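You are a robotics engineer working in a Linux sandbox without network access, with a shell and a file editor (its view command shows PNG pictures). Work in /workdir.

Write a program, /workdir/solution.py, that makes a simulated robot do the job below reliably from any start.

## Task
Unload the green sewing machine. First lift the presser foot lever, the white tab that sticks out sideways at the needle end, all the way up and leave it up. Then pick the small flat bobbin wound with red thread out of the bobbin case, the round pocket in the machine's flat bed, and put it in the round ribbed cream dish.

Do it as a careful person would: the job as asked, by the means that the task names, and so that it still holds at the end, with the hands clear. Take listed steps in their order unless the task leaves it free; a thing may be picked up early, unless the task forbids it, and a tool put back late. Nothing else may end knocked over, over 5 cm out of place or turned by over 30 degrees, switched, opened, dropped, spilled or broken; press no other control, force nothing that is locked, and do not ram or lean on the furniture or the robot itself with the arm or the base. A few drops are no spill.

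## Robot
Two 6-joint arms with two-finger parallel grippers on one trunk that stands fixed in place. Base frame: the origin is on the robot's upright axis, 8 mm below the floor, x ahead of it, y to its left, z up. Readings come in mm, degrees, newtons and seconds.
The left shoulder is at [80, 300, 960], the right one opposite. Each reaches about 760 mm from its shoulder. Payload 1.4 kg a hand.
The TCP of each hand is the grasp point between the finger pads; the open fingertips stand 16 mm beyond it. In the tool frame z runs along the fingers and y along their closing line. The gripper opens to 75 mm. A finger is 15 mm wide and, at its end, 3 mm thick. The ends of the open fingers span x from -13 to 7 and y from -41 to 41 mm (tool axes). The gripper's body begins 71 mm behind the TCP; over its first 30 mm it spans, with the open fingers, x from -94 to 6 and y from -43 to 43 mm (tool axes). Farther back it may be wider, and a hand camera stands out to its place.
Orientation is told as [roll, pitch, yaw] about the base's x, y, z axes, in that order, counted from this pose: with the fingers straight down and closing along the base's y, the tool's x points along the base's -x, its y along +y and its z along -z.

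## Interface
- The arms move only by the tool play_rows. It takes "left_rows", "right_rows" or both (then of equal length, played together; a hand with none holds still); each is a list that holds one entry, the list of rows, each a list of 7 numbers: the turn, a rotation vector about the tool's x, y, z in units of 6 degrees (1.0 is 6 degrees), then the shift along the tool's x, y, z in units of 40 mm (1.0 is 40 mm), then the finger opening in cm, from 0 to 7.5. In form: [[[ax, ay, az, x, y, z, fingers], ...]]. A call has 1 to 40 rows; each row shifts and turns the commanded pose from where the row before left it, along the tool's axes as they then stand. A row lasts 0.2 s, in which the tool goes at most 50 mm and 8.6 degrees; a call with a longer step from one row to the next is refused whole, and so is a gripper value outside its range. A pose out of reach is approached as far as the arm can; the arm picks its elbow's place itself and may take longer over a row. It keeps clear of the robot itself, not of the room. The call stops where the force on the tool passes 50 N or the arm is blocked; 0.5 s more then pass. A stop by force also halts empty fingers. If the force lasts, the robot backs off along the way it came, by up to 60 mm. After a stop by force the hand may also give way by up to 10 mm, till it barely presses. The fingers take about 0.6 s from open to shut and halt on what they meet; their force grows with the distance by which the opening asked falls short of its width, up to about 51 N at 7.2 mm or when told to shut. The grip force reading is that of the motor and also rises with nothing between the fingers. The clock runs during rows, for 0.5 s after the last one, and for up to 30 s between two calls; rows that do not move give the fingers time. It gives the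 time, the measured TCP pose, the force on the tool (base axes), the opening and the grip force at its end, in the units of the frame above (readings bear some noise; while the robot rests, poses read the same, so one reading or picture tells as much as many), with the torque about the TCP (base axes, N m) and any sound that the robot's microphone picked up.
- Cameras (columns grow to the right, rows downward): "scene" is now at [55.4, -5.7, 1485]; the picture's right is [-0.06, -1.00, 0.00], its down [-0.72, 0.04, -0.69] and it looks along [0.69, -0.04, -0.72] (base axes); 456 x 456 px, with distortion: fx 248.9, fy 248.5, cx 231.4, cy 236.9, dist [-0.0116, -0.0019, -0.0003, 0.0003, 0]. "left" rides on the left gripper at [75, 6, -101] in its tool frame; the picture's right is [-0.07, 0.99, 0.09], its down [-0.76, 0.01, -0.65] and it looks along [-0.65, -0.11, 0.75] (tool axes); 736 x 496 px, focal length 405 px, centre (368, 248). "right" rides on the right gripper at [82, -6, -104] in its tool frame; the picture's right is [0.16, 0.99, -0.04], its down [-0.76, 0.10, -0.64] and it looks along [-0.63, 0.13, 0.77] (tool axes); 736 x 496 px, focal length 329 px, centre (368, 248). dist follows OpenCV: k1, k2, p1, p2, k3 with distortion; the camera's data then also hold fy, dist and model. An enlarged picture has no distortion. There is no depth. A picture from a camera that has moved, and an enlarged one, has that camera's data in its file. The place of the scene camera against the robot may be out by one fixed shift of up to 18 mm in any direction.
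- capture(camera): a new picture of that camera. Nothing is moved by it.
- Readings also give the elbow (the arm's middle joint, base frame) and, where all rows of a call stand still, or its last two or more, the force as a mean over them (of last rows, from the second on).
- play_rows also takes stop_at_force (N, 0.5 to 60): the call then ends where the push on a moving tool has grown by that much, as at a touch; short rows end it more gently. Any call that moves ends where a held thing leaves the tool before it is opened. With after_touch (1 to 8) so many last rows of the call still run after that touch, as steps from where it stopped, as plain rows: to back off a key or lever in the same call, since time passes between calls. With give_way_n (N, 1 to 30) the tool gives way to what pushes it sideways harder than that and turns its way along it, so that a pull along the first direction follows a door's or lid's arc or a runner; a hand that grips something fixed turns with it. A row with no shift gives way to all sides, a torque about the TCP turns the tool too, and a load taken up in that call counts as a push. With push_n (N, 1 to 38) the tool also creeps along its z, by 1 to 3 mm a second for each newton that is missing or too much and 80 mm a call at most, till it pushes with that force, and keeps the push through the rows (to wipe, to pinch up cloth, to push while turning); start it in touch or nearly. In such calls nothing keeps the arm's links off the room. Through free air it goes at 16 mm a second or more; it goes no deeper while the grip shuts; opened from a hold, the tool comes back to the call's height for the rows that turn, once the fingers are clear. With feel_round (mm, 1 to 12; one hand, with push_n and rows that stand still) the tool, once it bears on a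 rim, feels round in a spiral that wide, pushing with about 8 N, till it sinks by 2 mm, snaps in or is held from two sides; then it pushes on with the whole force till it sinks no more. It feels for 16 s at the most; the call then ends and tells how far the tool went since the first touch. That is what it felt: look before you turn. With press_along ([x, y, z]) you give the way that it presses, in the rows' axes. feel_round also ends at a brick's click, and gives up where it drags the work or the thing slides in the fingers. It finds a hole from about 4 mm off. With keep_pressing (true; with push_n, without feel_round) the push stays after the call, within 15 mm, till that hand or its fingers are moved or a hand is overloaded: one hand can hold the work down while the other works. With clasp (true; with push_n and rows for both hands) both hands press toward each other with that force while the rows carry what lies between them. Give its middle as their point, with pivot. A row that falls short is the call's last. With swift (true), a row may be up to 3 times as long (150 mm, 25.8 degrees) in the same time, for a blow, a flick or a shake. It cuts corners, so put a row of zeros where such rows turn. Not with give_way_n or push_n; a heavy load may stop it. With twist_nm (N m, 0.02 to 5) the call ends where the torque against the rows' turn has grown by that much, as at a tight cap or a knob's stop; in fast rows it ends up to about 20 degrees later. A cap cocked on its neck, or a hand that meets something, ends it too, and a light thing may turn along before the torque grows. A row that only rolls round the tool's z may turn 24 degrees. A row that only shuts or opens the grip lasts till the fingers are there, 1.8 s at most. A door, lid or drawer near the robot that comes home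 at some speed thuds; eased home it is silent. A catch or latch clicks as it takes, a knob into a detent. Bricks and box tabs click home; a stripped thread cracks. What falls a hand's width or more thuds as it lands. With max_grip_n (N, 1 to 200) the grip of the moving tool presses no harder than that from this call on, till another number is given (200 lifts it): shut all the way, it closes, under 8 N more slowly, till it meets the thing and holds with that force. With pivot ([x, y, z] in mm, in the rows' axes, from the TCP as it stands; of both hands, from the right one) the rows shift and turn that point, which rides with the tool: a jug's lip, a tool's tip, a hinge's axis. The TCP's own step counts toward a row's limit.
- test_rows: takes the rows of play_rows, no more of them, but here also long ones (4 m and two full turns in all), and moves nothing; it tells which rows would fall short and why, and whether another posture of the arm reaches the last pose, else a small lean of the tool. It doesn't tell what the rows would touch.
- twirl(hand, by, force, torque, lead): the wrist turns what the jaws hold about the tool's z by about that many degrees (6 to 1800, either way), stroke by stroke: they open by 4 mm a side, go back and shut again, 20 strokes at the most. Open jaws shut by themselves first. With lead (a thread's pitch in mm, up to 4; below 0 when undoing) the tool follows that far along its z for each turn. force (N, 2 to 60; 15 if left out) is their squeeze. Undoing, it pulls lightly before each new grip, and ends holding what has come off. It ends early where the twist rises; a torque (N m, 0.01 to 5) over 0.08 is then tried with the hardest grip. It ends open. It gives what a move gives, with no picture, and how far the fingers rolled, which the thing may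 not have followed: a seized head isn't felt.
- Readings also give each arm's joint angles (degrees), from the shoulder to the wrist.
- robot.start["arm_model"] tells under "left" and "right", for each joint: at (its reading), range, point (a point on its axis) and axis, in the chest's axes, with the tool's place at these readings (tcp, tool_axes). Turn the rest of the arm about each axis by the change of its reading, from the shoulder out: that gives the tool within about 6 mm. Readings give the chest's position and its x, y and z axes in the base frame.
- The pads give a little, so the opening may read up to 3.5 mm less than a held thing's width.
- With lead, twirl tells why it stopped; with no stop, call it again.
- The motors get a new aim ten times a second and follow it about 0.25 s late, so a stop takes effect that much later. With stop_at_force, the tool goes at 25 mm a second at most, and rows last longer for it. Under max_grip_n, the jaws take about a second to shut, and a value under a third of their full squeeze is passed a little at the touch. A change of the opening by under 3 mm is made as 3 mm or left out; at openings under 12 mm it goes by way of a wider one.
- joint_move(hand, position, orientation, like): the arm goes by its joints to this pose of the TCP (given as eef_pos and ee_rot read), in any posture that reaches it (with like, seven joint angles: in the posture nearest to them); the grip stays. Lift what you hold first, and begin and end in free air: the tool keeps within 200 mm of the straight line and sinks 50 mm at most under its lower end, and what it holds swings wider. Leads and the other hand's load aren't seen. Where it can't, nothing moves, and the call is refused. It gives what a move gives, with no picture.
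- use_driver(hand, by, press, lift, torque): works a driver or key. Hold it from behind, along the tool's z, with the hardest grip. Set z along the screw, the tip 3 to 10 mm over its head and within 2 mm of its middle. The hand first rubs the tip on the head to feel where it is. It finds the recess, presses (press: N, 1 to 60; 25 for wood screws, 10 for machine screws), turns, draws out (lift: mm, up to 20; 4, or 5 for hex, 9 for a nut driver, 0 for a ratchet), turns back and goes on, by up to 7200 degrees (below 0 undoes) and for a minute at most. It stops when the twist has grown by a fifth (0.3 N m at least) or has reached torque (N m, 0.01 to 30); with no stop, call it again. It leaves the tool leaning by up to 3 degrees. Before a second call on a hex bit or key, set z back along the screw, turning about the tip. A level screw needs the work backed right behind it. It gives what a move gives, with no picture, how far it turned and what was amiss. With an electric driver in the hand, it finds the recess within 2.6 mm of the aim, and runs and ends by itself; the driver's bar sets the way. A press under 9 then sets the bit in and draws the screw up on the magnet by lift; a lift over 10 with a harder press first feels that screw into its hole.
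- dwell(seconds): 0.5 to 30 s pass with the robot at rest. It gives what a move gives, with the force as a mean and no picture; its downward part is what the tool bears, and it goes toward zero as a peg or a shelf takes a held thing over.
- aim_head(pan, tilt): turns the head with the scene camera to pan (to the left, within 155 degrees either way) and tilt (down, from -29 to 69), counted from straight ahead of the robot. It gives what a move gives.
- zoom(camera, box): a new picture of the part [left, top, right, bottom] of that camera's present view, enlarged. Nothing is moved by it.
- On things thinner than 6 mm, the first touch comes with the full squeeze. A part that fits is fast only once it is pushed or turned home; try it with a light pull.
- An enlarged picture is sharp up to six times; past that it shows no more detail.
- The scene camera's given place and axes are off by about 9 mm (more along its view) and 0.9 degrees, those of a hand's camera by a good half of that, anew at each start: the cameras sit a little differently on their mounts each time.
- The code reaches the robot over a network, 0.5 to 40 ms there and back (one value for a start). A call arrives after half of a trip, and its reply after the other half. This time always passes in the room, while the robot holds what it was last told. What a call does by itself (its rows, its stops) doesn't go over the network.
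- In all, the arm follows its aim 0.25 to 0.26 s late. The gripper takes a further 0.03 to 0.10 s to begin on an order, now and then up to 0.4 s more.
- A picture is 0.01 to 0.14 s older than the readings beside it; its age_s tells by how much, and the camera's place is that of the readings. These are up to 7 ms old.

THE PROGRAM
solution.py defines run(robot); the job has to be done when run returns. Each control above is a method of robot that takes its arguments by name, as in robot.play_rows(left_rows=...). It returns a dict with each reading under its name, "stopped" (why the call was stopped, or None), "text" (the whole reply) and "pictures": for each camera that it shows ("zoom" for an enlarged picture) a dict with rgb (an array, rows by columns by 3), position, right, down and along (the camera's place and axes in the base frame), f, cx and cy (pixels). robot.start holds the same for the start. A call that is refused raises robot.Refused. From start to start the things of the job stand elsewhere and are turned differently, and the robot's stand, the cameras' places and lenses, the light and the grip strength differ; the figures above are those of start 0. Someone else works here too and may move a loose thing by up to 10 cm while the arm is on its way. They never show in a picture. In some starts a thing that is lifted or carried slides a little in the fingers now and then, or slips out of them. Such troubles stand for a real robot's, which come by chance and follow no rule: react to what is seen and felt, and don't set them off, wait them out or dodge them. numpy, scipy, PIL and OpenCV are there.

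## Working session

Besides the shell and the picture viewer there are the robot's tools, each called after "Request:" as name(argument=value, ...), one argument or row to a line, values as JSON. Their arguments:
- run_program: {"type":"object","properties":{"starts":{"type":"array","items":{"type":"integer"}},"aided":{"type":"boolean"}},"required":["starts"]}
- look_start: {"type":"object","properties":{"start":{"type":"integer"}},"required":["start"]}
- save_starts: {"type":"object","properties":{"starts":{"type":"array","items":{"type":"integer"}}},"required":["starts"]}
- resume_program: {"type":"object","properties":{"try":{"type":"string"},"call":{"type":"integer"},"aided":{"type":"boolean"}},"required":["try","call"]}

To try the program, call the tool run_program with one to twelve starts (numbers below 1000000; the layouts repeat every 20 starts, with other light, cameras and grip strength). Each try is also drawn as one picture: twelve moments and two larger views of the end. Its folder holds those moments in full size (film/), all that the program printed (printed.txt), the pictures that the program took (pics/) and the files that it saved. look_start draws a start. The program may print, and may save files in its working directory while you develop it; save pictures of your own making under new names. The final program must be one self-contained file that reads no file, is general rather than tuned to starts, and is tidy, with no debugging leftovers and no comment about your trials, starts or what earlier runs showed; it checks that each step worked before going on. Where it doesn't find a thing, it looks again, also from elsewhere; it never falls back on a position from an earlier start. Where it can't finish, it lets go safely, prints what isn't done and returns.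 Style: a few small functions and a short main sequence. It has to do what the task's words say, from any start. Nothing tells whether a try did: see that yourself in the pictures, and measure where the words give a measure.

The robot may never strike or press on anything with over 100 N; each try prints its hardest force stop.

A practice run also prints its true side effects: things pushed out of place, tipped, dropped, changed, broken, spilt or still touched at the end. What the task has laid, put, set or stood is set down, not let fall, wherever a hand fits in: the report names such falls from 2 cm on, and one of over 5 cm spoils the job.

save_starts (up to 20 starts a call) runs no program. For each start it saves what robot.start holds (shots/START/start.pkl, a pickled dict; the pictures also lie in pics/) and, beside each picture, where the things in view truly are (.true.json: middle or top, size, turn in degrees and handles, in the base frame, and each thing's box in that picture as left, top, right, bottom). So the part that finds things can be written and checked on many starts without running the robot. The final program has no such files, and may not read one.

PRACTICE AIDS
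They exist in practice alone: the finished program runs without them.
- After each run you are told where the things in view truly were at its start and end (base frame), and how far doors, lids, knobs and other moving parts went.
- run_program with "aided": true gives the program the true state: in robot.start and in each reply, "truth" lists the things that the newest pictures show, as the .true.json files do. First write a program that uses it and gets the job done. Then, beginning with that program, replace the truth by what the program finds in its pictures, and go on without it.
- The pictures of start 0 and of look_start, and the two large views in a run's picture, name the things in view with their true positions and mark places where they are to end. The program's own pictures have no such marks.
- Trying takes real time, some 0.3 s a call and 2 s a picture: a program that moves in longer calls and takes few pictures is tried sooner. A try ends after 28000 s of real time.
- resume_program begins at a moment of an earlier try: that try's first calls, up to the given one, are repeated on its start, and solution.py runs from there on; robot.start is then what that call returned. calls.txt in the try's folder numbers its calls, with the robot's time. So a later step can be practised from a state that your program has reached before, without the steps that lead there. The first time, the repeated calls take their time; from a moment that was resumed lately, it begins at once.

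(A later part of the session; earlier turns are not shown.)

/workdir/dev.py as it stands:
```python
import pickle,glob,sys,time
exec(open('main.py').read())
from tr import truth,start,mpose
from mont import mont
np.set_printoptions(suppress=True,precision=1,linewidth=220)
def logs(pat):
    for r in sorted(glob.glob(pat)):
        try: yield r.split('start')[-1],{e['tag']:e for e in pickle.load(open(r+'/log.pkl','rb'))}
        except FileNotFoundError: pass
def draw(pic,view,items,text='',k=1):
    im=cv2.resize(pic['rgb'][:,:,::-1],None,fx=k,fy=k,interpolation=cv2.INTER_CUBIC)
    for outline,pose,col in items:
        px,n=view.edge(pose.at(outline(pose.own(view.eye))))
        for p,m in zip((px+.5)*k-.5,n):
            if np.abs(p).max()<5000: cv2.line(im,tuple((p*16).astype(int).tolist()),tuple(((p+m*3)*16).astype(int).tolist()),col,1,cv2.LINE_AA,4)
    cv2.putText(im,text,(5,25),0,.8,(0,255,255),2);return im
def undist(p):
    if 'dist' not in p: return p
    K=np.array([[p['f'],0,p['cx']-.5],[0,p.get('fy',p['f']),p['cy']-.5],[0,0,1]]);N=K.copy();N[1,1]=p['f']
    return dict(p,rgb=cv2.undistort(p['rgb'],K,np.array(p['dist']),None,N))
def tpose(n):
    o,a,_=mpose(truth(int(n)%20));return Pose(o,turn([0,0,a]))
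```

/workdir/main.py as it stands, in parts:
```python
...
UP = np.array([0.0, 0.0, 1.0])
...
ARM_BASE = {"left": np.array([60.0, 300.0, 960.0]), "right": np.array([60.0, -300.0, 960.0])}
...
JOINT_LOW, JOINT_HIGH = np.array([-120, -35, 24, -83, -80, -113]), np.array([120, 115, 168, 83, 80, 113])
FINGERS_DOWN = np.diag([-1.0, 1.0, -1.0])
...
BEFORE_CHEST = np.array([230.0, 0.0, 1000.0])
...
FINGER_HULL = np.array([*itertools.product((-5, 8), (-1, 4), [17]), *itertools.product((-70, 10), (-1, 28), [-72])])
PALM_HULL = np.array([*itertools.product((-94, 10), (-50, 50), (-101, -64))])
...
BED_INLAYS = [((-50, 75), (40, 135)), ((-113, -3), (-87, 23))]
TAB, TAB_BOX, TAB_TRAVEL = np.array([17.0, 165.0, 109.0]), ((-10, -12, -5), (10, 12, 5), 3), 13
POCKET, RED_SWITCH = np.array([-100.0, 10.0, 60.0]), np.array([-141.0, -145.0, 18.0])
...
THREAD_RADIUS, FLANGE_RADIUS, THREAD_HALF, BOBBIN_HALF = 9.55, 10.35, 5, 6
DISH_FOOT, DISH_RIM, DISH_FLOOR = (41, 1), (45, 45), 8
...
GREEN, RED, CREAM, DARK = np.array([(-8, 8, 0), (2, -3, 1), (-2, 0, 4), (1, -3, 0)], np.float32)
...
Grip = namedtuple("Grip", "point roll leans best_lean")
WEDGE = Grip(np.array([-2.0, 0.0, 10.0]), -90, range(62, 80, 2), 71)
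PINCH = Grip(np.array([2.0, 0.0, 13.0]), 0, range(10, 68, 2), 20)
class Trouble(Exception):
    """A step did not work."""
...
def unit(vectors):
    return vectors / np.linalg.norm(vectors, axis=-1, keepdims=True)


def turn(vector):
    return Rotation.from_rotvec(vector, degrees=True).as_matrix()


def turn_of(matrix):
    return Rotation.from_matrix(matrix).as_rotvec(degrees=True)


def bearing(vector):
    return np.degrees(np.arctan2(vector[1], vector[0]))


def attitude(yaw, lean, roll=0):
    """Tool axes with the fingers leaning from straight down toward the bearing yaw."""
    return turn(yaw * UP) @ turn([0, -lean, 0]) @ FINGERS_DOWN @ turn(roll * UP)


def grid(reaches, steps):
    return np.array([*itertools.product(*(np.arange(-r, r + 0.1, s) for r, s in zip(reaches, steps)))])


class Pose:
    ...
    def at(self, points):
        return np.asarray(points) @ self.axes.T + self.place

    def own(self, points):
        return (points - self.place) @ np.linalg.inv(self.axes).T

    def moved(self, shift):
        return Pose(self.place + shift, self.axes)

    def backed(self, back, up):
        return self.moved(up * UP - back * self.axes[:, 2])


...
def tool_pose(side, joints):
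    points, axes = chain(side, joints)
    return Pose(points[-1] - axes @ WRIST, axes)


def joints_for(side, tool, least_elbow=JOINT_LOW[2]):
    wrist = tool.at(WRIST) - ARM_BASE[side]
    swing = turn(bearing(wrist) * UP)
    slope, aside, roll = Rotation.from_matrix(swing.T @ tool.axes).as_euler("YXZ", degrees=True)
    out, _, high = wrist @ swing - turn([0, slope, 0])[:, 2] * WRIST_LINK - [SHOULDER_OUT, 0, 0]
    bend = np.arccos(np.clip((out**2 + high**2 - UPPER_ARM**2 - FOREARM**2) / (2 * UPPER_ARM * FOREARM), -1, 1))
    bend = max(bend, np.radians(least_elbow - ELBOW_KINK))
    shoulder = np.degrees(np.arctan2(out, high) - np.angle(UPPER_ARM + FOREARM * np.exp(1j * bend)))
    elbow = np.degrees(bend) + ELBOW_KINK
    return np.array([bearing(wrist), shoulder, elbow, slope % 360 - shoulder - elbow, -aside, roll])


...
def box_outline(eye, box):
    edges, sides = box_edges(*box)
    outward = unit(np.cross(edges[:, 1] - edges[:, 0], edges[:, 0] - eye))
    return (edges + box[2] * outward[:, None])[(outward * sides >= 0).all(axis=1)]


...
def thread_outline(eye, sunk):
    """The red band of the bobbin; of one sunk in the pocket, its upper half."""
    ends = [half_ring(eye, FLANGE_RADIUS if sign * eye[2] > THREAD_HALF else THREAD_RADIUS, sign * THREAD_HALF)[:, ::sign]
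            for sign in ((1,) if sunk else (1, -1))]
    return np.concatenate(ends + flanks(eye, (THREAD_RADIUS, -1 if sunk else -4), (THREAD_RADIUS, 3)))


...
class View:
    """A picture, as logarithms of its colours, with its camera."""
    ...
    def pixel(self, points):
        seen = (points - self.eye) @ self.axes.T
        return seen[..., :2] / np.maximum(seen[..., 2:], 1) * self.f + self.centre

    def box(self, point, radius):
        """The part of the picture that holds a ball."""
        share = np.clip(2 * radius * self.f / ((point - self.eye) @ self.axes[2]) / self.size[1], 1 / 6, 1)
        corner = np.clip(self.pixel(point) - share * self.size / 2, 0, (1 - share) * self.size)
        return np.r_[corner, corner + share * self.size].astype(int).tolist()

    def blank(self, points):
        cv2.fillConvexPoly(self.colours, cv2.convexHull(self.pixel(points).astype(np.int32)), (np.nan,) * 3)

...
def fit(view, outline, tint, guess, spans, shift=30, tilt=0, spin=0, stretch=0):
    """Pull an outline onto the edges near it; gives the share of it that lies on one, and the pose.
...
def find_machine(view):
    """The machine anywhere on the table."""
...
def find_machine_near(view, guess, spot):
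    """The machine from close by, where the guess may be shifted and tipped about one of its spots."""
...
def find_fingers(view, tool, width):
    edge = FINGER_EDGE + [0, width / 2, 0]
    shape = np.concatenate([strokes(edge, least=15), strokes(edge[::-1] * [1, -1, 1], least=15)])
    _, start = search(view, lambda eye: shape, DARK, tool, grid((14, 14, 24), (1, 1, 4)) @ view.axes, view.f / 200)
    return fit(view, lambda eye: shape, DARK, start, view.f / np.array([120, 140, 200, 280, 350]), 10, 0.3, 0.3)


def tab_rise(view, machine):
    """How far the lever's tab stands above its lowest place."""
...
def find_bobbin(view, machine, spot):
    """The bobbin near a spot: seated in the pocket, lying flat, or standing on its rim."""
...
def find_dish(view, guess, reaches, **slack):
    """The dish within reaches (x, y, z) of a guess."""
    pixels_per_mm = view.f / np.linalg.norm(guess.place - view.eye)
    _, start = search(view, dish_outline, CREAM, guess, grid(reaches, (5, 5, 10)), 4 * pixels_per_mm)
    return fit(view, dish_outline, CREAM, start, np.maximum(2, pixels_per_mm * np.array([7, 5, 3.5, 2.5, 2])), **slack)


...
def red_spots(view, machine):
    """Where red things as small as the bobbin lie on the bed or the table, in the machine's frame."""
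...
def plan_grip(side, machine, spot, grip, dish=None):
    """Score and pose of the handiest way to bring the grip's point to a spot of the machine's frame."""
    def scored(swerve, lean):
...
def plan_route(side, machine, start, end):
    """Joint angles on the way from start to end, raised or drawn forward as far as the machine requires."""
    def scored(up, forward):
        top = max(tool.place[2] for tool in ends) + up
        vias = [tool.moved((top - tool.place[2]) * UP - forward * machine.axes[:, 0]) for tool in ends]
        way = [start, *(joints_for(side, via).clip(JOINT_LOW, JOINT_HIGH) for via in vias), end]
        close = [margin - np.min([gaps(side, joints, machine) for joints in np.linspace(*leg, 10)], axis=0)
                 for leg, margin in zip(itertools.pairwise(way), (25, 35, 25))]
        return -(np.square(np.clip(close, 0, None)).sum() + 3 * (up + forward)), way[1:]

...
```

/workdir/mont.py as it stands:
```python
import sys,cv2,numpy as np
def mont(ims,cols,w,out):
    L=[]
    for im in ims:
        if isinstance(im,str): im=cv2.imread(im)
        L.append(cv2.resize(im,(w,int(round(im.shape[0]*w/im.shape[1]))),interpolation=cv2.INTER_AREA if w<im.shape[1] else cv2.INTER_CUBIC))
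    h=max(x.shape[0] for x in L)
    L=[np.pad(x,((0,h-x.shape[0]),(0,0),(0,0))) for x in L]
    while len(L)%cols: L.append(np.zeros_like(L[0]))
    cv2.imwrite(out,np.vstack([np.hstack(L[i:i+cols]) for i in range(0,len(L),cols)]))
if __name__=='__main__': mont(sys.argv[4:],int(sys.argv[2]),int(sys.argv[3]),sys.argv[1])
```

```bash
cd /workdir && python - <<'E'
s=open('main.py').read()
s=s.replace("range(62, 80, 2), 71)","range(66, 80, 2), 72)").replace("def joints_for(side, tool, least_elbow=JOINT_LOW[2]):","def joints_for(side, tool):").replace("least_elbow","JOINT_LOW[2]")
s+='''

# ---------------------------------------------------------------- the robot

def require(condition, complaint):
    if not condition:
        raise Trouble(complaint)


def trusted(found, least, name):
    require(found[0] >= least, f"the {name} was not found")
    return found[1]


class Arm:
    """One arm, led by its joint angles so that their friction can be made up for."""

    def __init__(self, robot, side):
        self.robot, self.side, self.reply = robot, side, robot.start
        self.command = self.goal = self.first_posture = self.home = self.joints
        self.heading = np.zeros(6)
        self.opening = self.width
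        self.camera_error, self.camera_score = np.zeros(3), 0

    @property
    def tool(self):
        turned = Rotation.from_euler("xyz", self.reply[f"{self.side}_ee_rot"], degrees=True)
        return Pose(self.reply[f"{self.side}_eef_pos"], turned.as_matrix() @ FINGERS_DOWN)

    @property
    def joints(self):
        return joints_for(self.side, self.tool)

    @property
    def width(self):
        return self.reply[f"{self.side}_gripper_width"]

    def lead(self):
        """How far the command has to lie ahead of the goal, for the way each joint last went."""
        load = np.linalg.norm((tool_pose(self.side, self.goal).place - ARM_BASE[self.side])[:2]) / 720
        return [0, -0.3 * load, 0.3, -0.2, 0, 0] + self.heading * [0.15, 0.15 + 0.7 * load, 0.35, 0.35, 0.25, 0.25]

    def send(self, commands, rest):
        """Play joint commands, then rest for some rows."""
        rows = []
        for joints in commands:
            start, self.command = tool_pose(self.side, self.command), joints.clip(JOINT_LOW, JOINT_HIGH)
            end = tool_pose(self.side, self.command)
            twist, shift = turn_of(start.axes.T @ end.axes), start.own(end.place)
            count = int(max(np.linalg.norm(shift) / 45, np.linalg.norm(twist) / 8)) + 1
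            rows += [[*twist / count / 6, *shift @ turn(twist * done / count) / count / 40] for done in range(count)]
        rows = [[*map(float, row), self.opening / 10] for row in rows + [[0] * 6] * rest]
        for first in range(0, len(rows), 40):
            self.reply = self.robot.play_rows(**{f"{self.side}_rows": [rows[first:first + 40]]})
            if self.reply["stopped"] or "out of reach" in self.reply["text"]:
                self.command = self.goal = self.joints
                raise Trouble(self.reply["stopped"] or "a pose was out of reach")

    def follow(self, goals, rest=2):
        commands = []
        for goal in np.clip(goals, JOINT_LOW, JOINT_HIGH):
            count = int(np.linalg.norm((goal - self.goal) / [4, 4, 6.5, 8, 8, 10])) + 1
            for joints in np.linspace(self.goal, goal, count + 1)[1:]:
                self.heading, self.goal = np.clip(self.heading + 10 * (joints - self.goal), -1, 1), joints
                commands.append(joints + self.lead())
        self.send(commands, rest)

    def travel(self, machine, tool):
        self.follow(plan_route(self.side, machine, self.goal, joints_for(self.side, tool).clip(JOINT_LOW, JOINT_HIGH)))
        require(np.linalg.norm(self.tool.place - tool.place) < 50, "the hand did not get where it was sent")

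    def line(self, tool, step=10):
        start = tool_pose(self.side, self.goal)
        twist, shift = turn_of(start.axes.T @ tool.axes), tool.place - start.place
        count = int(max(np.linalg.norm(shift) / step, np.linalg.norm(twist) / 6)) + 1
        self.follow([joints_for(self.side, Pose(start.place + shift * share, start.axes @ turn(twist * share)))
                     for share in np.linspace(0, 1, count + 1)[1:]])

    def reach(self, tool):
        """Go straight to a pose in free air and take out the error that is left."""
        self.line(tool)
        for _ in range(3):
            if np.linalg.norm((self.tool.place - tool_pose(self.side, self.goal).place) * [1, 1, 0.6]) < 1.5:
                break
            error, lead = self.goal - self.joints, self.lead()
            self.heading = np.clip(self.heading + 5 * error, -1, 1)
            self.send([self.command + 0.8 * error + self.lead() - lead], rest=1)

    def fingers(self, opening):
        self.opening = opening
        self.send([], rest=2)

    def holds_bobbin(self):
        return self.opening == 0 and 7 < self.width < 24

    def look(self, point=None, radius=None, with_hand=False):
        """A picture from the hand, enlarged round a point if one is given; the hand itself is blanked out."""
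        error = self.tool.axes @ self.camera_error
        view = View(self.robot.capture(camera=self.side)["pictures"][self.side], error)
        if point is not None:
            view = View(self.robot.zoom(camera=self.side, box=view.box(point, radius))["pictures"]["zoom"], error)
        if not with_hand:
            finger = FINGER_HULL + [0, self.width / 2, 0]
            for hull in (finger, finger * [1, -1, 1], PALM_HULL):
                view.blank(self.tool.at(hull))
        return view

    def calibrate(self):
        """Measure where the camera truly sits by the open fingers in its picture."""
        if self.camera_score < 0.85:
            score, seen = find_fingers(self.look(self.tool.place, 40, with_hand=True), self.tool, self.width)
            if score > max(self.camera_score, 0.45):
                self.camera_error, self.camera_score = self.camera_error - self.tool.own(seen.place), score
        require(self.camera_score > 0, "the fingertips were not found")


class Room:
    """The arms and what is known: the machine in the base frame, all else in the machine's frame."""

    def __init__(self, robot):
        self.robot = robot
        self.arms = [Arm(robot, side) for side in ARM_BASE]
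        self.machine = self.dish = None
        self.other_reds = []

    def zoom(self, box):
        return View(self.robot.zoom(camera="scene", box=box)["pictures"]["zoom"])

    def overview(self):
        return self.zoom([0, 0, *self.robot.start["pictures"]["scene"]["rgb"].shape[1::-1]])

    def handiest_arm(self, spot, grip):
        """The arm that suits a grip best; the other one goes home."""
        arm = max(self.arms, key=lambda arm: plan_grip(arm.side, self.machine, spot, grip, self.dish)[0])
        self.send_home(but=arm)
        return arm

    def send_home(self, but=None):
        for arm in self.arms:
            if arm is not but and not np.allclose(arm.goal, arm.home):
                arm.travel(self.machine, tool_pose(arm.side, arm.home))

    def change_view(self):
        """Swing the arm nearest to the work before the chest, or back from there."""
        arm = min(self.arms, key=lambda arm: np.linalg.norm(ARM_BASE[arm.side] - self.machine.at(POCKET)))
        aside = Pose(BEFORE_CHEST, attitude(bearing(BEFORE_CHEST - ARM_BASE[arm.side]), 20))
        arm.home = joints_for(arm.side, aside) if arm.home is arm.first_posture else arm.first_posture
        self.send_home()

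    def new_reds(self, view, machine, near):
        """Small red things that were not there at first, the nearest to a spot first."""
        spots = [spot for spot in red_spots(view, machine) if np.linalg.norm(spot - near) < 250
                 and all(np.linalg.norm(spot - other) > 40 for other in self.other_reds)]
        return sorted(spots, key=lambda spot: np.linalg.norm(spot - near))


# ---------------------------------------------------------------- the job

def locate_dish(room, overview):
    """Update the dish's place if the head camera sees it."""
    machine = room.machine
    wide = room.zoom(overview.box(machine.at([-200, 100, 0]), 400))
    starts = [find_dish(wide, Pose(machine.at(tile), machine.axes), (110, 110, 0), shift=(30, 30, 1), stretch=6)
              for tile in grid((160, 400, 0), (160, 160, 1)) + [-160, 100, 0]]
    for _, start in sorted(starts, key=lambda scored: -scored[0])[:2]:
        score, dish = find_dish(room.zoom(overview.box(start.place, 90)), Pose(start.place, machine.axes),
                                (15, 15, 0), shift=(30, 30, 1), stretch=8)
        if score > 0.55:
            room.dish = Pose(machine.own(dish.place), machine.axes.T @ dish.axes)
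            return


def survey(room):
    """Find the machine and the dish with the head camera, moving an arm or the head if they are hidden."""
    pan, tilt = room.robot.start["head pan, tilt"]
    for least, next_pan in ((0.8, 0), (0.6, 30), (0.6, -30), (0.5, 0), (0.5, 0)):
        overview = room.overview()
        rough = find_machine(overview)[1]
        view = room.zoom(overview.box(rough.at(110 * UP), 290))
        score, machine = fit(view, machine_outline, GREEN, rough, (10, 6, 4, 3), tilt=1, spin=5)
        if score > 0.3:
            room.machine = Pose(machine.place, turn(bearing(machine.axes[:, 0]) * UP))
            locate_dish(room, overview)
            if score > least and room.dish:
                return
            room.change_view()
        room.robot.aim_head(pan=pan + next_pan, tilt=tilt)
    raise Trouble(f"the {'dish' if room.machine else 'sewing machine'} was not found")


def spread_under_tab(arm):
    """Open the fingers little by little, one on the bed and one under the tab, until the lever stops them."""
    clicked = False
    for opening in range(22, 60, 4):
        arm.fingers(opening)
        clicked = clicked or "click" in str(arm.reply.get("heard"))
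        if opening - arm.width > (1.5 if clicked else 7):
            break


def lift_lever(room):
    under_tab = TAB - 25 * UP
    arm = room.handiest_arm(under_tab, WEDGE)
    arm.opening = 46
    arm.travel(room.machine, plan_grip(arm.side, room.machine, under_tab, WEDGE)[1].backed(85, 22))
    arm.calibrate()
    machine = trusted(find_machine_near(arm.look(), room.machine, TAB), 0.55, "needle end")
    wedge = plan_grip(arm.side, machine, under_tab, WEDGE)[1]
    try:
        arm.opening = 0
        arm.reach(wedge.backed(40, 0))
        before = machine.at(TAB)
        machine = trusted(find_machine_near(arm.look(), machine, TAB), 0.55, "needle end")
        require(np.linalg.norm(machine.at(TAB) - before) < 15, "two looks at the lever disagree")
        wedge = wedge.moved(machine.at(TAB) - before)
        arm.reach(wedge)
        spread_under_tab(arm)
    finally:
        arm.fingers(14)
        arm.line(wedge.backed(70, 5))
    view = arm.look()
    machine = trusted(find_machine_near(view, machine, TAB), 0.55, "needle end")
    require(tab_rise(view, machine) > TAB_TRAVEL - 2.5, "the lever is not all the way up")


def locate_bobbin(room, spot):
    """Bring a hand over the bobbin, sought near a spot; gives the arm, the machine as it sees it, and the bobbin's spot."""
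    for _ in range(3):
        arm = room.handiest_arm(spot, PINCH)
        arm.opening = 40
        arm.travel(room.machine, plan_grip(arm.side, room.machine, spot, PINCH, room.dish)[1].backed(45, 35))
        arm.calibrate()
        view = arm.look()
        score, machine = find_machine_near(view, room.machine, spot)
        machine = machine if score > 0.55 else room.machine
        spots = room.new_reds(view, machine, spot)
        require(spots, "the bobbin was not found")
        if np.linalg.norm(spots[0] - spot) < 40:
            bobbin = trusted(find_bobbin(arm.look(machine.at(spots[0]), 35), machine, spots[0]), 0.4, "bobbin")
            return arm, machine, machine.own(bobbin.place)
        spot = spots[0]
    raise Trouble("the bobbin was not found")


def pick_bobbin(room, arm, machine, spot):
    """Set the fingertips down beside the bobbin, pinch it and lift it."""
    pinch = plan_grip(arm.side, machine, spot, PINCH, room.dish)[1]
    try:
        arm.reach(pinch.backed(0, 22))
        bobbin = trusted(find_bobbin(arm.look(machine.at(spot), 30), machine, spot), 0.4, "bobbin")
        pinch = pinch.moved(bobbin.place - machine.at(spot))
        arm.reach(pinch.backed(0, 12))
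        arm.line(pinch, step=4)
        arm.fingers(0)
    finally:
        arm.line(pinch.backed(0, 35), step=8)
    require(arm.holds_bobbin(), "the bobbin is not in the fingers")


def hover_over_dish(room, arm):
    """Carry the bobbin to the dish, following it if it was moved; gives the dish as the hand sees it."""
    for back, up in ((40, 45), (120, 60)):
        spot = room.dish.place + (DISH_FLOOR + BOBBIN_HALF) * UP
        arm.travel(room.machine, plan_grip(arm.side, room.machine, spot, PINCH)[1].backed(back, up))
        guess = Pose(room.machine.at(room.dish.place), room.machine.axes @ room.dish.axes)
        score, dish = find_dish(arm.look(), guess, (130, 130, 30), tilt=4, stretch=1)
        if score > 0.55:
            return dish
    raise Trouble("the dish was not found")


def place_bobbin(room, arm):
    dish = hover_over_dish(room, arm)
    for _ in range(3):
        spot = room.machine.own(dish.place) + (DISH_FLOOR + BOBBIN_HALF) * UP
        release = plan_grip(arm.side, room.machine, spot, PINCH)[1]
        arm.reach(release.backed(0, 60))
        before, dish = dish, trusted(find_dish(arm.look(), dish, (110, 110, 10), tilt=2, stretch=1), 0.55, "dish")
        if np.linalg.norm(dish.place - before.place) < 12:
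            break
    release = release.moved(dish.place - before.place)
    try:
        arm.reach(release.backed(0, 18))
        arm.line(release, step=5)
        require(arm.holds_bobbin(), "the bobbin is not in the fingers")
        arm.fingers(28)
    finally:
        arm.line(release.backed(0, 80), step=15)
    view = arm.look()
    dish = trusted(find_dish(view, dish, (30, 30, 10), tilt=2, stretch=1), 0.55, "dish")
    trusted(find_bobbin(arm.look(dish.at(14 * UP), 45), room.machine, room.machine.own(dish.at(14 * UP))), 0.4, "bobbin")


def run(robot):
    room = Room(robot)
    try:
        survey(room)
        lift_lever(room)
        arm, machine, spot = locate_bobbin(room, POCKET)
        room.machine = room.machine.moved(machine.at(spot) - room.machine.at(spot))
        pick_bobbin(room, arm, machine, spot)
        place_bobbin(room, arm)
    except Trouble as trouble:
        print("Not done:", trouble)
    room.send_home()
'''
open('main.py','w').write(s)
E
cat > dbg.py <<'E'

# ======== development wrapper
import pickle as _pk
_LOG=[];_TR={}
def _r(x,n=1): return np.round(np.asarray(x,float),n).tolist()
def _p(*a): print(*[str(x).replace(', ',',') for x in a])
class _Proxy:
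    def __init__(s,r): s._r=r;s.start=r.start;s.Refused=r.Refused;s.n=0;s._note(r.start)
    def _note(s,r):
        for x in r.get('truth') or []: _TR[x['name']]=x
    def __getattr__(s,name):
        def f(**k):
            r=getattr(s._r,name)(**k);s.n+=1;s._note(r)
            if name=='play_rows':
                sd='left' if 'left_rows' in k else 'right'
                import sys
                fr=sys._getframe(1);A=fr.f_locals.get('self');names=[]
                while fr and len(names)<5: names.append(fr.f_code.co_name);fr=fr.f_back
                names=[n for n in names if n not in('send','follow')]
                _p(f'  #{s.n}',r['time_s'],sd[0],'/'.join(names[:2]),r[sd+'_eef_pos'],'e',_r(r[sd+'_eef_pos']-tool_pose(sd,A.goal).place),'w',r[sd+'_gripper_width'],r['stopped'] or '',*[k+':'+str(v) for k,v in r.items() if not k.startswith(('left_','right_','chest','head','time','text','truth','pictures','stopped')) and 'joints allow' not in k])
            return r
        return f
_vi=View.__init__
def _init(s,picture,camera_error=0):
    _vi(s,picture,camera_error);s.rec=dict(pic=picture,err=camera_error,blank=[])
View.__init__=_init
_vb=View.blank
def _blank(s,p): _vb(s,p);s.rec['blank'].append(p)
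View.blank=_blank
def _pl(x):
    if isinstance(x,Pose): return ('Pose',x.place,x.axes)
    if isinstance(x,View): return ('View',x.rec)
    if isinstance(x,(tuple,list)): return [_pl(y) for y in x]
    return x
def _wrap(name):
    f=globals()[name]
    def g(*a,**k):
        o=f(*a,**k);_LOG.append(dict(name=name,a=_pl(a),k=k,o=_pl(o),truth=dict(_TR)))
        if isinstance(o,tuple):
            if name!='find_dish' or o[0]>.45 or 'tilt' in k: _p(name,_r(o[0],2),_r(o[1].at(a[2]) if name=='find_machine_near' else a[1].own(o[1].place) if name=='find_fingers' else o[1].place),'up',_r(unit(o[1].axes[:,2])[:2]*57),'yaw',_r(bearing(o[1].axes[:,0])),_r(np.linalg.norm(o[1].axes,axis=0)[1:]*[90,45]) if name=='find_dish' else '')
        else: _p(name,_r(o))
        return o
    globals()[name]=g
for _n in ('find_machine','find_machine_near','find_fingers','find_bobbin','find_dish','tab_rise','red_spots','red_in_dish'):
    if _n in globals(): _wrap(_n)
_run=run
def run(robot):
    try: _run(_Proxy(robot))
    finally:
        _pk.dump(_LOG,open('log2.pkl','wb'))
    print('\n'*3000)
E
cat main.py dbg.py > solution.py
cat >> dev.py <<'E'
def un(x):
    if isinstance(x,tuple) and x[0]=='Pose': return Pose(x[1],x[2])
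    if isinstance(x,tuple) and x[0]=='View':
        v=View(x[1]['pic'],x[1]['err']);v.pic=x[1]['pic']
        for b in x[1]['blank']: v.blank(b)
        return v
    if isinstance(x,list): return [un(y) for y in x]
    return x
def logs2(*pats):
    for r in sorted(sum((glob.glob(p) for p in pats),[])):
        try: yield r.split('start')[-1],pickle.load(open(r+'/log2.pkl','rb'))
        except FileNotFoundError: pass
def show(e,n='',o=None):
    a=un(e['a']);o=un(e['o']) if o is None else o;v=a[0];nm=e['name'];col=(255,0,255);items=[];txt=''
    if nm.startswith('find_machine'): items=[(machine_outline,o[1],col)]
    if nm=='find_dish': items=[(dish_outline,o[1],col)]
    if nm=='find_bobbin': items=[(lambda eye:thread_outline(eye,False),o[1],(255,255,0))]
    if nm=='tab_rise': items=[(lambda eye:box_outline(eye,TAB_BOX),Pose(a[1].at(TAB+o*UP),a[1].axes),col)];txt='%.1f'%o
    if nm.startswith('find'): txt='%.2f'%o[0]
    im=draw(v.pic,v,items,f"{n} {nm.replace('find_','')} {txt}")
    if nm=='red_spots':
        for s in o: cv2.circle(im,tuple(v.pixel(a[1].at(s)).astype(int).tolist()),14,(255,255,0),1)
    return im
E
cat > sh.py <<'E'
exec(open('dev.py').read())
ims=[]
for n,L in logs2(*sys.argv[4:]):
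    for t in sys.argv[3].split(','):
        nm,_,k=t.partition(':');E=[e for e in L if e['name'].endswith(nm) and (nm!='dish' or e['o'][0]>.45 or 'tilt' in e['k'])]
        if k: E=E[int(k):][:1]
        ims+=[show(e,n) for e in E]
mont(ims,int(sys.argv[1]),int(sys.argv[2]),'v/a.png')
E
cat > t9.py <<'E'
exec(open('dev.py').read())
L=dict(logs('runs/008_start28'))['28'];M=tpose(28)
e=L['bob_near_z'];v=View(e['pic']);T=Pose(*e['pose']);s,P=find_fingers(v,T,e['width']);err=-T.own(P.place);print(s,err)
def hv(t):
    e=L[t];T=Pose(*e['pose']);v=View(e['pic'],T.axes@err);f=FINGER_HULL+[0,e['width']/2,0]
    for h in (f,f*[1,-1,1],PALM_HULL): v.blank(T.at(h))
    return v
for t in ('lever_far','lever_after'):
    v=hv(t);t0=time.time();s,P=find_machine_near(v,M,TAB);print(s,tab_rise(v,P),time.time()-t0)
v=hv('bob_far');s,P=find_machine_near(v,M,POCKET);r=red_spots(v,P);print(s,r);s,B=find_bobbin(hv('bob_far_z'),P,r[0]);print(s,P.own(B.place))
t0=time.time();s,D=find_dish(hv('dish_far'),Pose(M.at([-242,188,0]),M.axes*[.94,.94,1]),(130,130,30),tilt=4,stretch=1);print(s,M.own(D.place),time.time()-t0)
print(red_spots(View(L['machine_z']['pic']),M))
E
python t9.py
```

```text
0.9 [ 3.2  4.4 -6.8]
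0.925 0.9311060963037363 0.8675765991210938
0.9232876712328767 13.898123972104983 0.9103119373321533
0.8159509202453987 [array([-140.1, -307.2,    4. ]), array([-106.7,   13.3,   64. ])]
0.0 [-140.1 -307.2    4. ]
0.9029126213592233 [-237.8  190.3    7.8] 0.7175664901733398
[array([-178.7, -262.7,    4. ])]
```

```bash
cd /workdir && sed -i 's/17.0, 165.0, 109.0/17.0, 165.0, 110.0/' main.py && cat main.py dbg.py > solution.py && cat > lg.sh <<'E'
for r in "$@"; do echo "== $r"; grep -v '^$' $r/printed.txt | cut -c1-${W:-170}; done
E
```

```text
(no output)
```

Request:
run_program(
  starts=[30,31,35],
)

```text
start 30: the program ran to its end; ended at 85 s after 60 calls; force stops 0; side effects: none; picture: runs/011_start30/film.png
truly, at the start (base frame, mm): presser foot lever middle [530.0, 464.0, 887.0], slid to 13.2 (shut 0.0, open 13.0); ramekin middle [514.0, 204.0, 810.0], turned -20.0 degrees; stiff leather strap middle [340.0, 349.0, 788.0], turned 9.0 degrees; potted money plant middle [363.0, 573.0, 912.0], turned 47.0 degrees; sewing machine middle [670.0, 440.0, 923.0], turned -4.0 degrees; stitch length dial middle [806.0, 386.0, 912.0], turned to 0.0 degrees (shut 0.0, open 120.0)
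truly, at the end (base frame, mm): presser foot lever middle [531.0, 465.0, 900.0], slid to 0.0 (shut 0.0, open 13.0); wound bobbin middle [516.0, 203.0, 801.0], turned 160.0 degrees; ramekin middle [514.0, 204.0, 810.0], turned -20.0 degrees; stiff leather strap middle [340.0, 349.0, 788.0], turned 9.0 degrees
truly, parts that move: presser foot lever slides from 0 (shut) to 13 (open) mm: 13.2 at the start, -0 to 13.2 on the way, 0 at the end; stitch length dial turns from 0 (shut) to 120 (open) degrees: 0 at the start, 0 to 0 on the way, 0 at the end; needle bar slides from 0 (shut) to 19 (open) mm: -0 at the start, -0 to -0 on the way, -0 at the end; sewing run key slides from 0 (shut) to 3 (open) mm: -0 at the start, -0 to -0 on the way, -0 at the end; sewing machine switch slides from 0 (shut) to 22 (open) mm: -0 at the start, -0 to -0 on the way, -0 at the end; bobbin winder switch slides from 0 (shut) to 22 (open) mm: 0 at the start, 0 to 0 on the way, 0 at the end; hand wheel turns from 0 (shut) to 360 (open) degrees: -0 at the start, -0 to -0 on the way, -0 at the end; left craft sideboard door turns from 0 (shut) to 100 (open) degrees: 11.7 at the start, 11.7 to 11.7 on the way, 11.7 at the end

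start 31: the program ran to its end; ended at 76 s after 53 calls; force stops 0; side effects: none; picture: runs/011_start31/film.png
truly, at the start (base frame, mm): presser foot lever middle [672.0, 105.0, 878.0], slid to 13.2 (shut 0.0, open 13.0); ramekin middle [363.0, 20.0, 801.0], turned 149.0 degrees; potted money plant middle [574.0, 311.0, 903.0], turned -83.0 degrees; stiff leather strap middle [474.0, 117.0, 779.0], turned -76.0 degrees; book middle [402.0, 573.0, 762.0], turned -45.0 degrees; book middle [401.0, 574.0, 726.0], turned -44.0 degrees; book middle [402.0, 573.0, 699.0], turned -45.0 degrees; book middle [401.0, 575.0, 672.0], turned -44.0 degrees; book middle [281.0, 650.0, 1050.0], turned -44.0 degrees; book middle [262.0, 677.0, 1057.0], turned -44.0 degrees; sewing run key middle [718.0, -7.0, 998.0], slid to -0.0 (shut 0.0, open 3.0)
truly, at the end (base frame, mm): presser foot lever middle [673.0, 106.0, 891.0], slid to 0.0 (shut 0.0, open 13.0); wound bobbin middle [363.0, 18.0, 792.0], turned 164.0 degrees; ramekin middle [365.0, 23.0, 801.0], turned 149.0 degrees; potted money plant middle [574.0, 311.0, 903.0], turned -83.0 degrees; stiff leather strap middle [474.0, 117.0, 779.0], turned -76.0 degrees; book middle [402.0, 573.0, 762.0], turned -45.0 degrees; book middle [401.0, 574.0, 726.0], turned -44.0 degrees; book middle [402.0, 573.0, 699.0], turned -45.0 degrees; book middle [401.0, 575.0, 672.0], turned -44.0 degrees; book middle [281.0, 650.0, 1050.0], turned -44.0 degrees; book middle [262.0, 677.0, 1057.0], turned -44.0 degrees
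truly, parts that move: presser foot lever slides from 0 (shut) to 13 (open) mm: 13.2 at the start, -0 to 13.2 on the way, 0 at the end; sewing run key slides from 0 (shut) to 3 (open) mm: -0 at the start, -0 to -0 on the way, -0 at the end; needle bar slides from 0 (shut) to 19 (open) mm: -0 at the start, -0 to -0 on the way, -0 at the end; sewing machine switch slides from 0 (shut) to 22 (open) mm: -0 at the start, -0 to -0 on the way, -0 at the end; stitch length dial turns from 0 (shut) to 120 (open) degrees: 0 at the start, 0 to 0 on the way, 0 at the end; hand wheel turns from 0 (shut) to 360 (open) degrees: -0 at the start, -0 to -0 on the way, -0 at the end; left craft sideboard door turns from 0 (shut) to 100 (open) degrees: 0 at the start, 0 to 0 on the way, 0 at the end

start 35: the program ran to its end; ended at 79 s after 54 calls; force stops 0; side effects: none; picture: runs/011_start35/film.png
truly, at the start (base frame, mm): presser foot lever middle [786.0, 39.0, 887.0], slid to 13.2 (shut 0.0, open 13.0); wound bobbin middle [680.0, -99.0, 846.0], turned 94.0 degrees; ramekin middle [516.0, 108.0, 810.0], turned 163.0 degrees; full bobbin middle [568.0, -467.0, 792.0], turned -86.0 degrees; sewing machine switch middle [648.0, -256.0, 804.0], slid to -0.0 (shut 0.0, open 22.0); thread spool middle [644.0, -402.0, 809.0], turned -86.0 degrees; stiff leather strap middle [679.0, 204.0, 788.0], turned -81.0 degrees; stitch length dial middle [745.0, -245.0, 911.0], turned to 0.0 degrees (shut 0.0, open 120.0); bobbin winder switch middle [782.0, -211.0, 1048.0], slid to 0.0 (shut 0.0, open 22.0); hand wheel middle [813.0, -303.0, 991.0], turned to -0.0 degrees (shut 0.0, open 360.0); sewing machine middle [780.0, -103.0, 922.0], turned -86.0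 degrees; sewing run key middle [745.0, -75.0, 1006.0], slid to -0.0 (shut 0.0, open 3.0)
truly, at the end (base frame, mm): presser foot lever middle [788.0, 39.0, 900.0], slid to 0.0 (shut 0.0, open 13.0); wound bobbin middle [511.0, 109.0, 801.0], turned 121.0 degrees; ramekin middle [516.0, 108.0, 810.0], turned 163.0 degrees; empty bobbin middle [565.0, -417.0, 792.0], turned -86.0 degrees; full bobbin middle [568.0, -467.0, 792.0], turned -86.0 degrees; sewing machine switch middle [649.0, -256.0, 804.0], slid to -0.0 (shut 0.0, open 22.0); thread spool middle [644.0, -402.0, 809.0], turned -86.0 degrees; thread spool middle [647.0, -447.0, 809.0], turned -86.0 degrees; stiff leather strap middle [679.0, 204.0, 788.0], turned -81.0 degrees; thread spool middle [650.0, -492.0, 809.0], turned -86.0 degrees; stitch length dial middle [746.0, -245.0, 911.0], turned to 0.0 degrees (shut 0.0, open 120.0); bobbin winder switch middle [783.0, -211.0, 1048.0], slid to 0.0 (shut 0.0, open 22.0); hand wheel middle [813.0, -303.0, 991.0], turned to -0.0 degrees (shut 0.0, open 360.0); sewing machine middle [782.0, -103.0, 922.0], turned -87.0 degrees; sewing run key middle [746.0, -75.0, 1006.0], slid to -0.0 (shut 0.0, open 3.0)
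truly, parts that move: presser foot lever slides from 0 (shut) to 13 (open) mm: 13.2 at the start, -0 to 13.2 on the way, 0 at the end; sewing machine switch slides from 0 (shut) to 22 (open) mm: -0 at the start, -0 to -0 on the way, -0 at the end; stitch length dial turns from 0 (shut) to 120 (open) degrees: 0 at the start, 0 to 0 on the way, 0 at the end; bobbin winder switch slides from 0 (shut) to 22 (open) mm: 0 at the start, 0 to 0 on the way, 0 at the end; hand wheel turns from 0 (shut) to 360 (open) degrees: -0 at the start, -0 to -0 on the way, -0 at the end; sewing run key slides from 0 (shut) to 3 (open) mm: -0 at the start, -0 to -0 on the way, -0 at the end; needle bar slides from 0 (shut) to 19 (open) mm: -0 at the start, -0 to -0 on the way, -0 at the end; left craft sideboard door turns from 0 (shut) to 100 (open) degrees: 0 at the start, 0 to 0 on the way, 0 at the end
```

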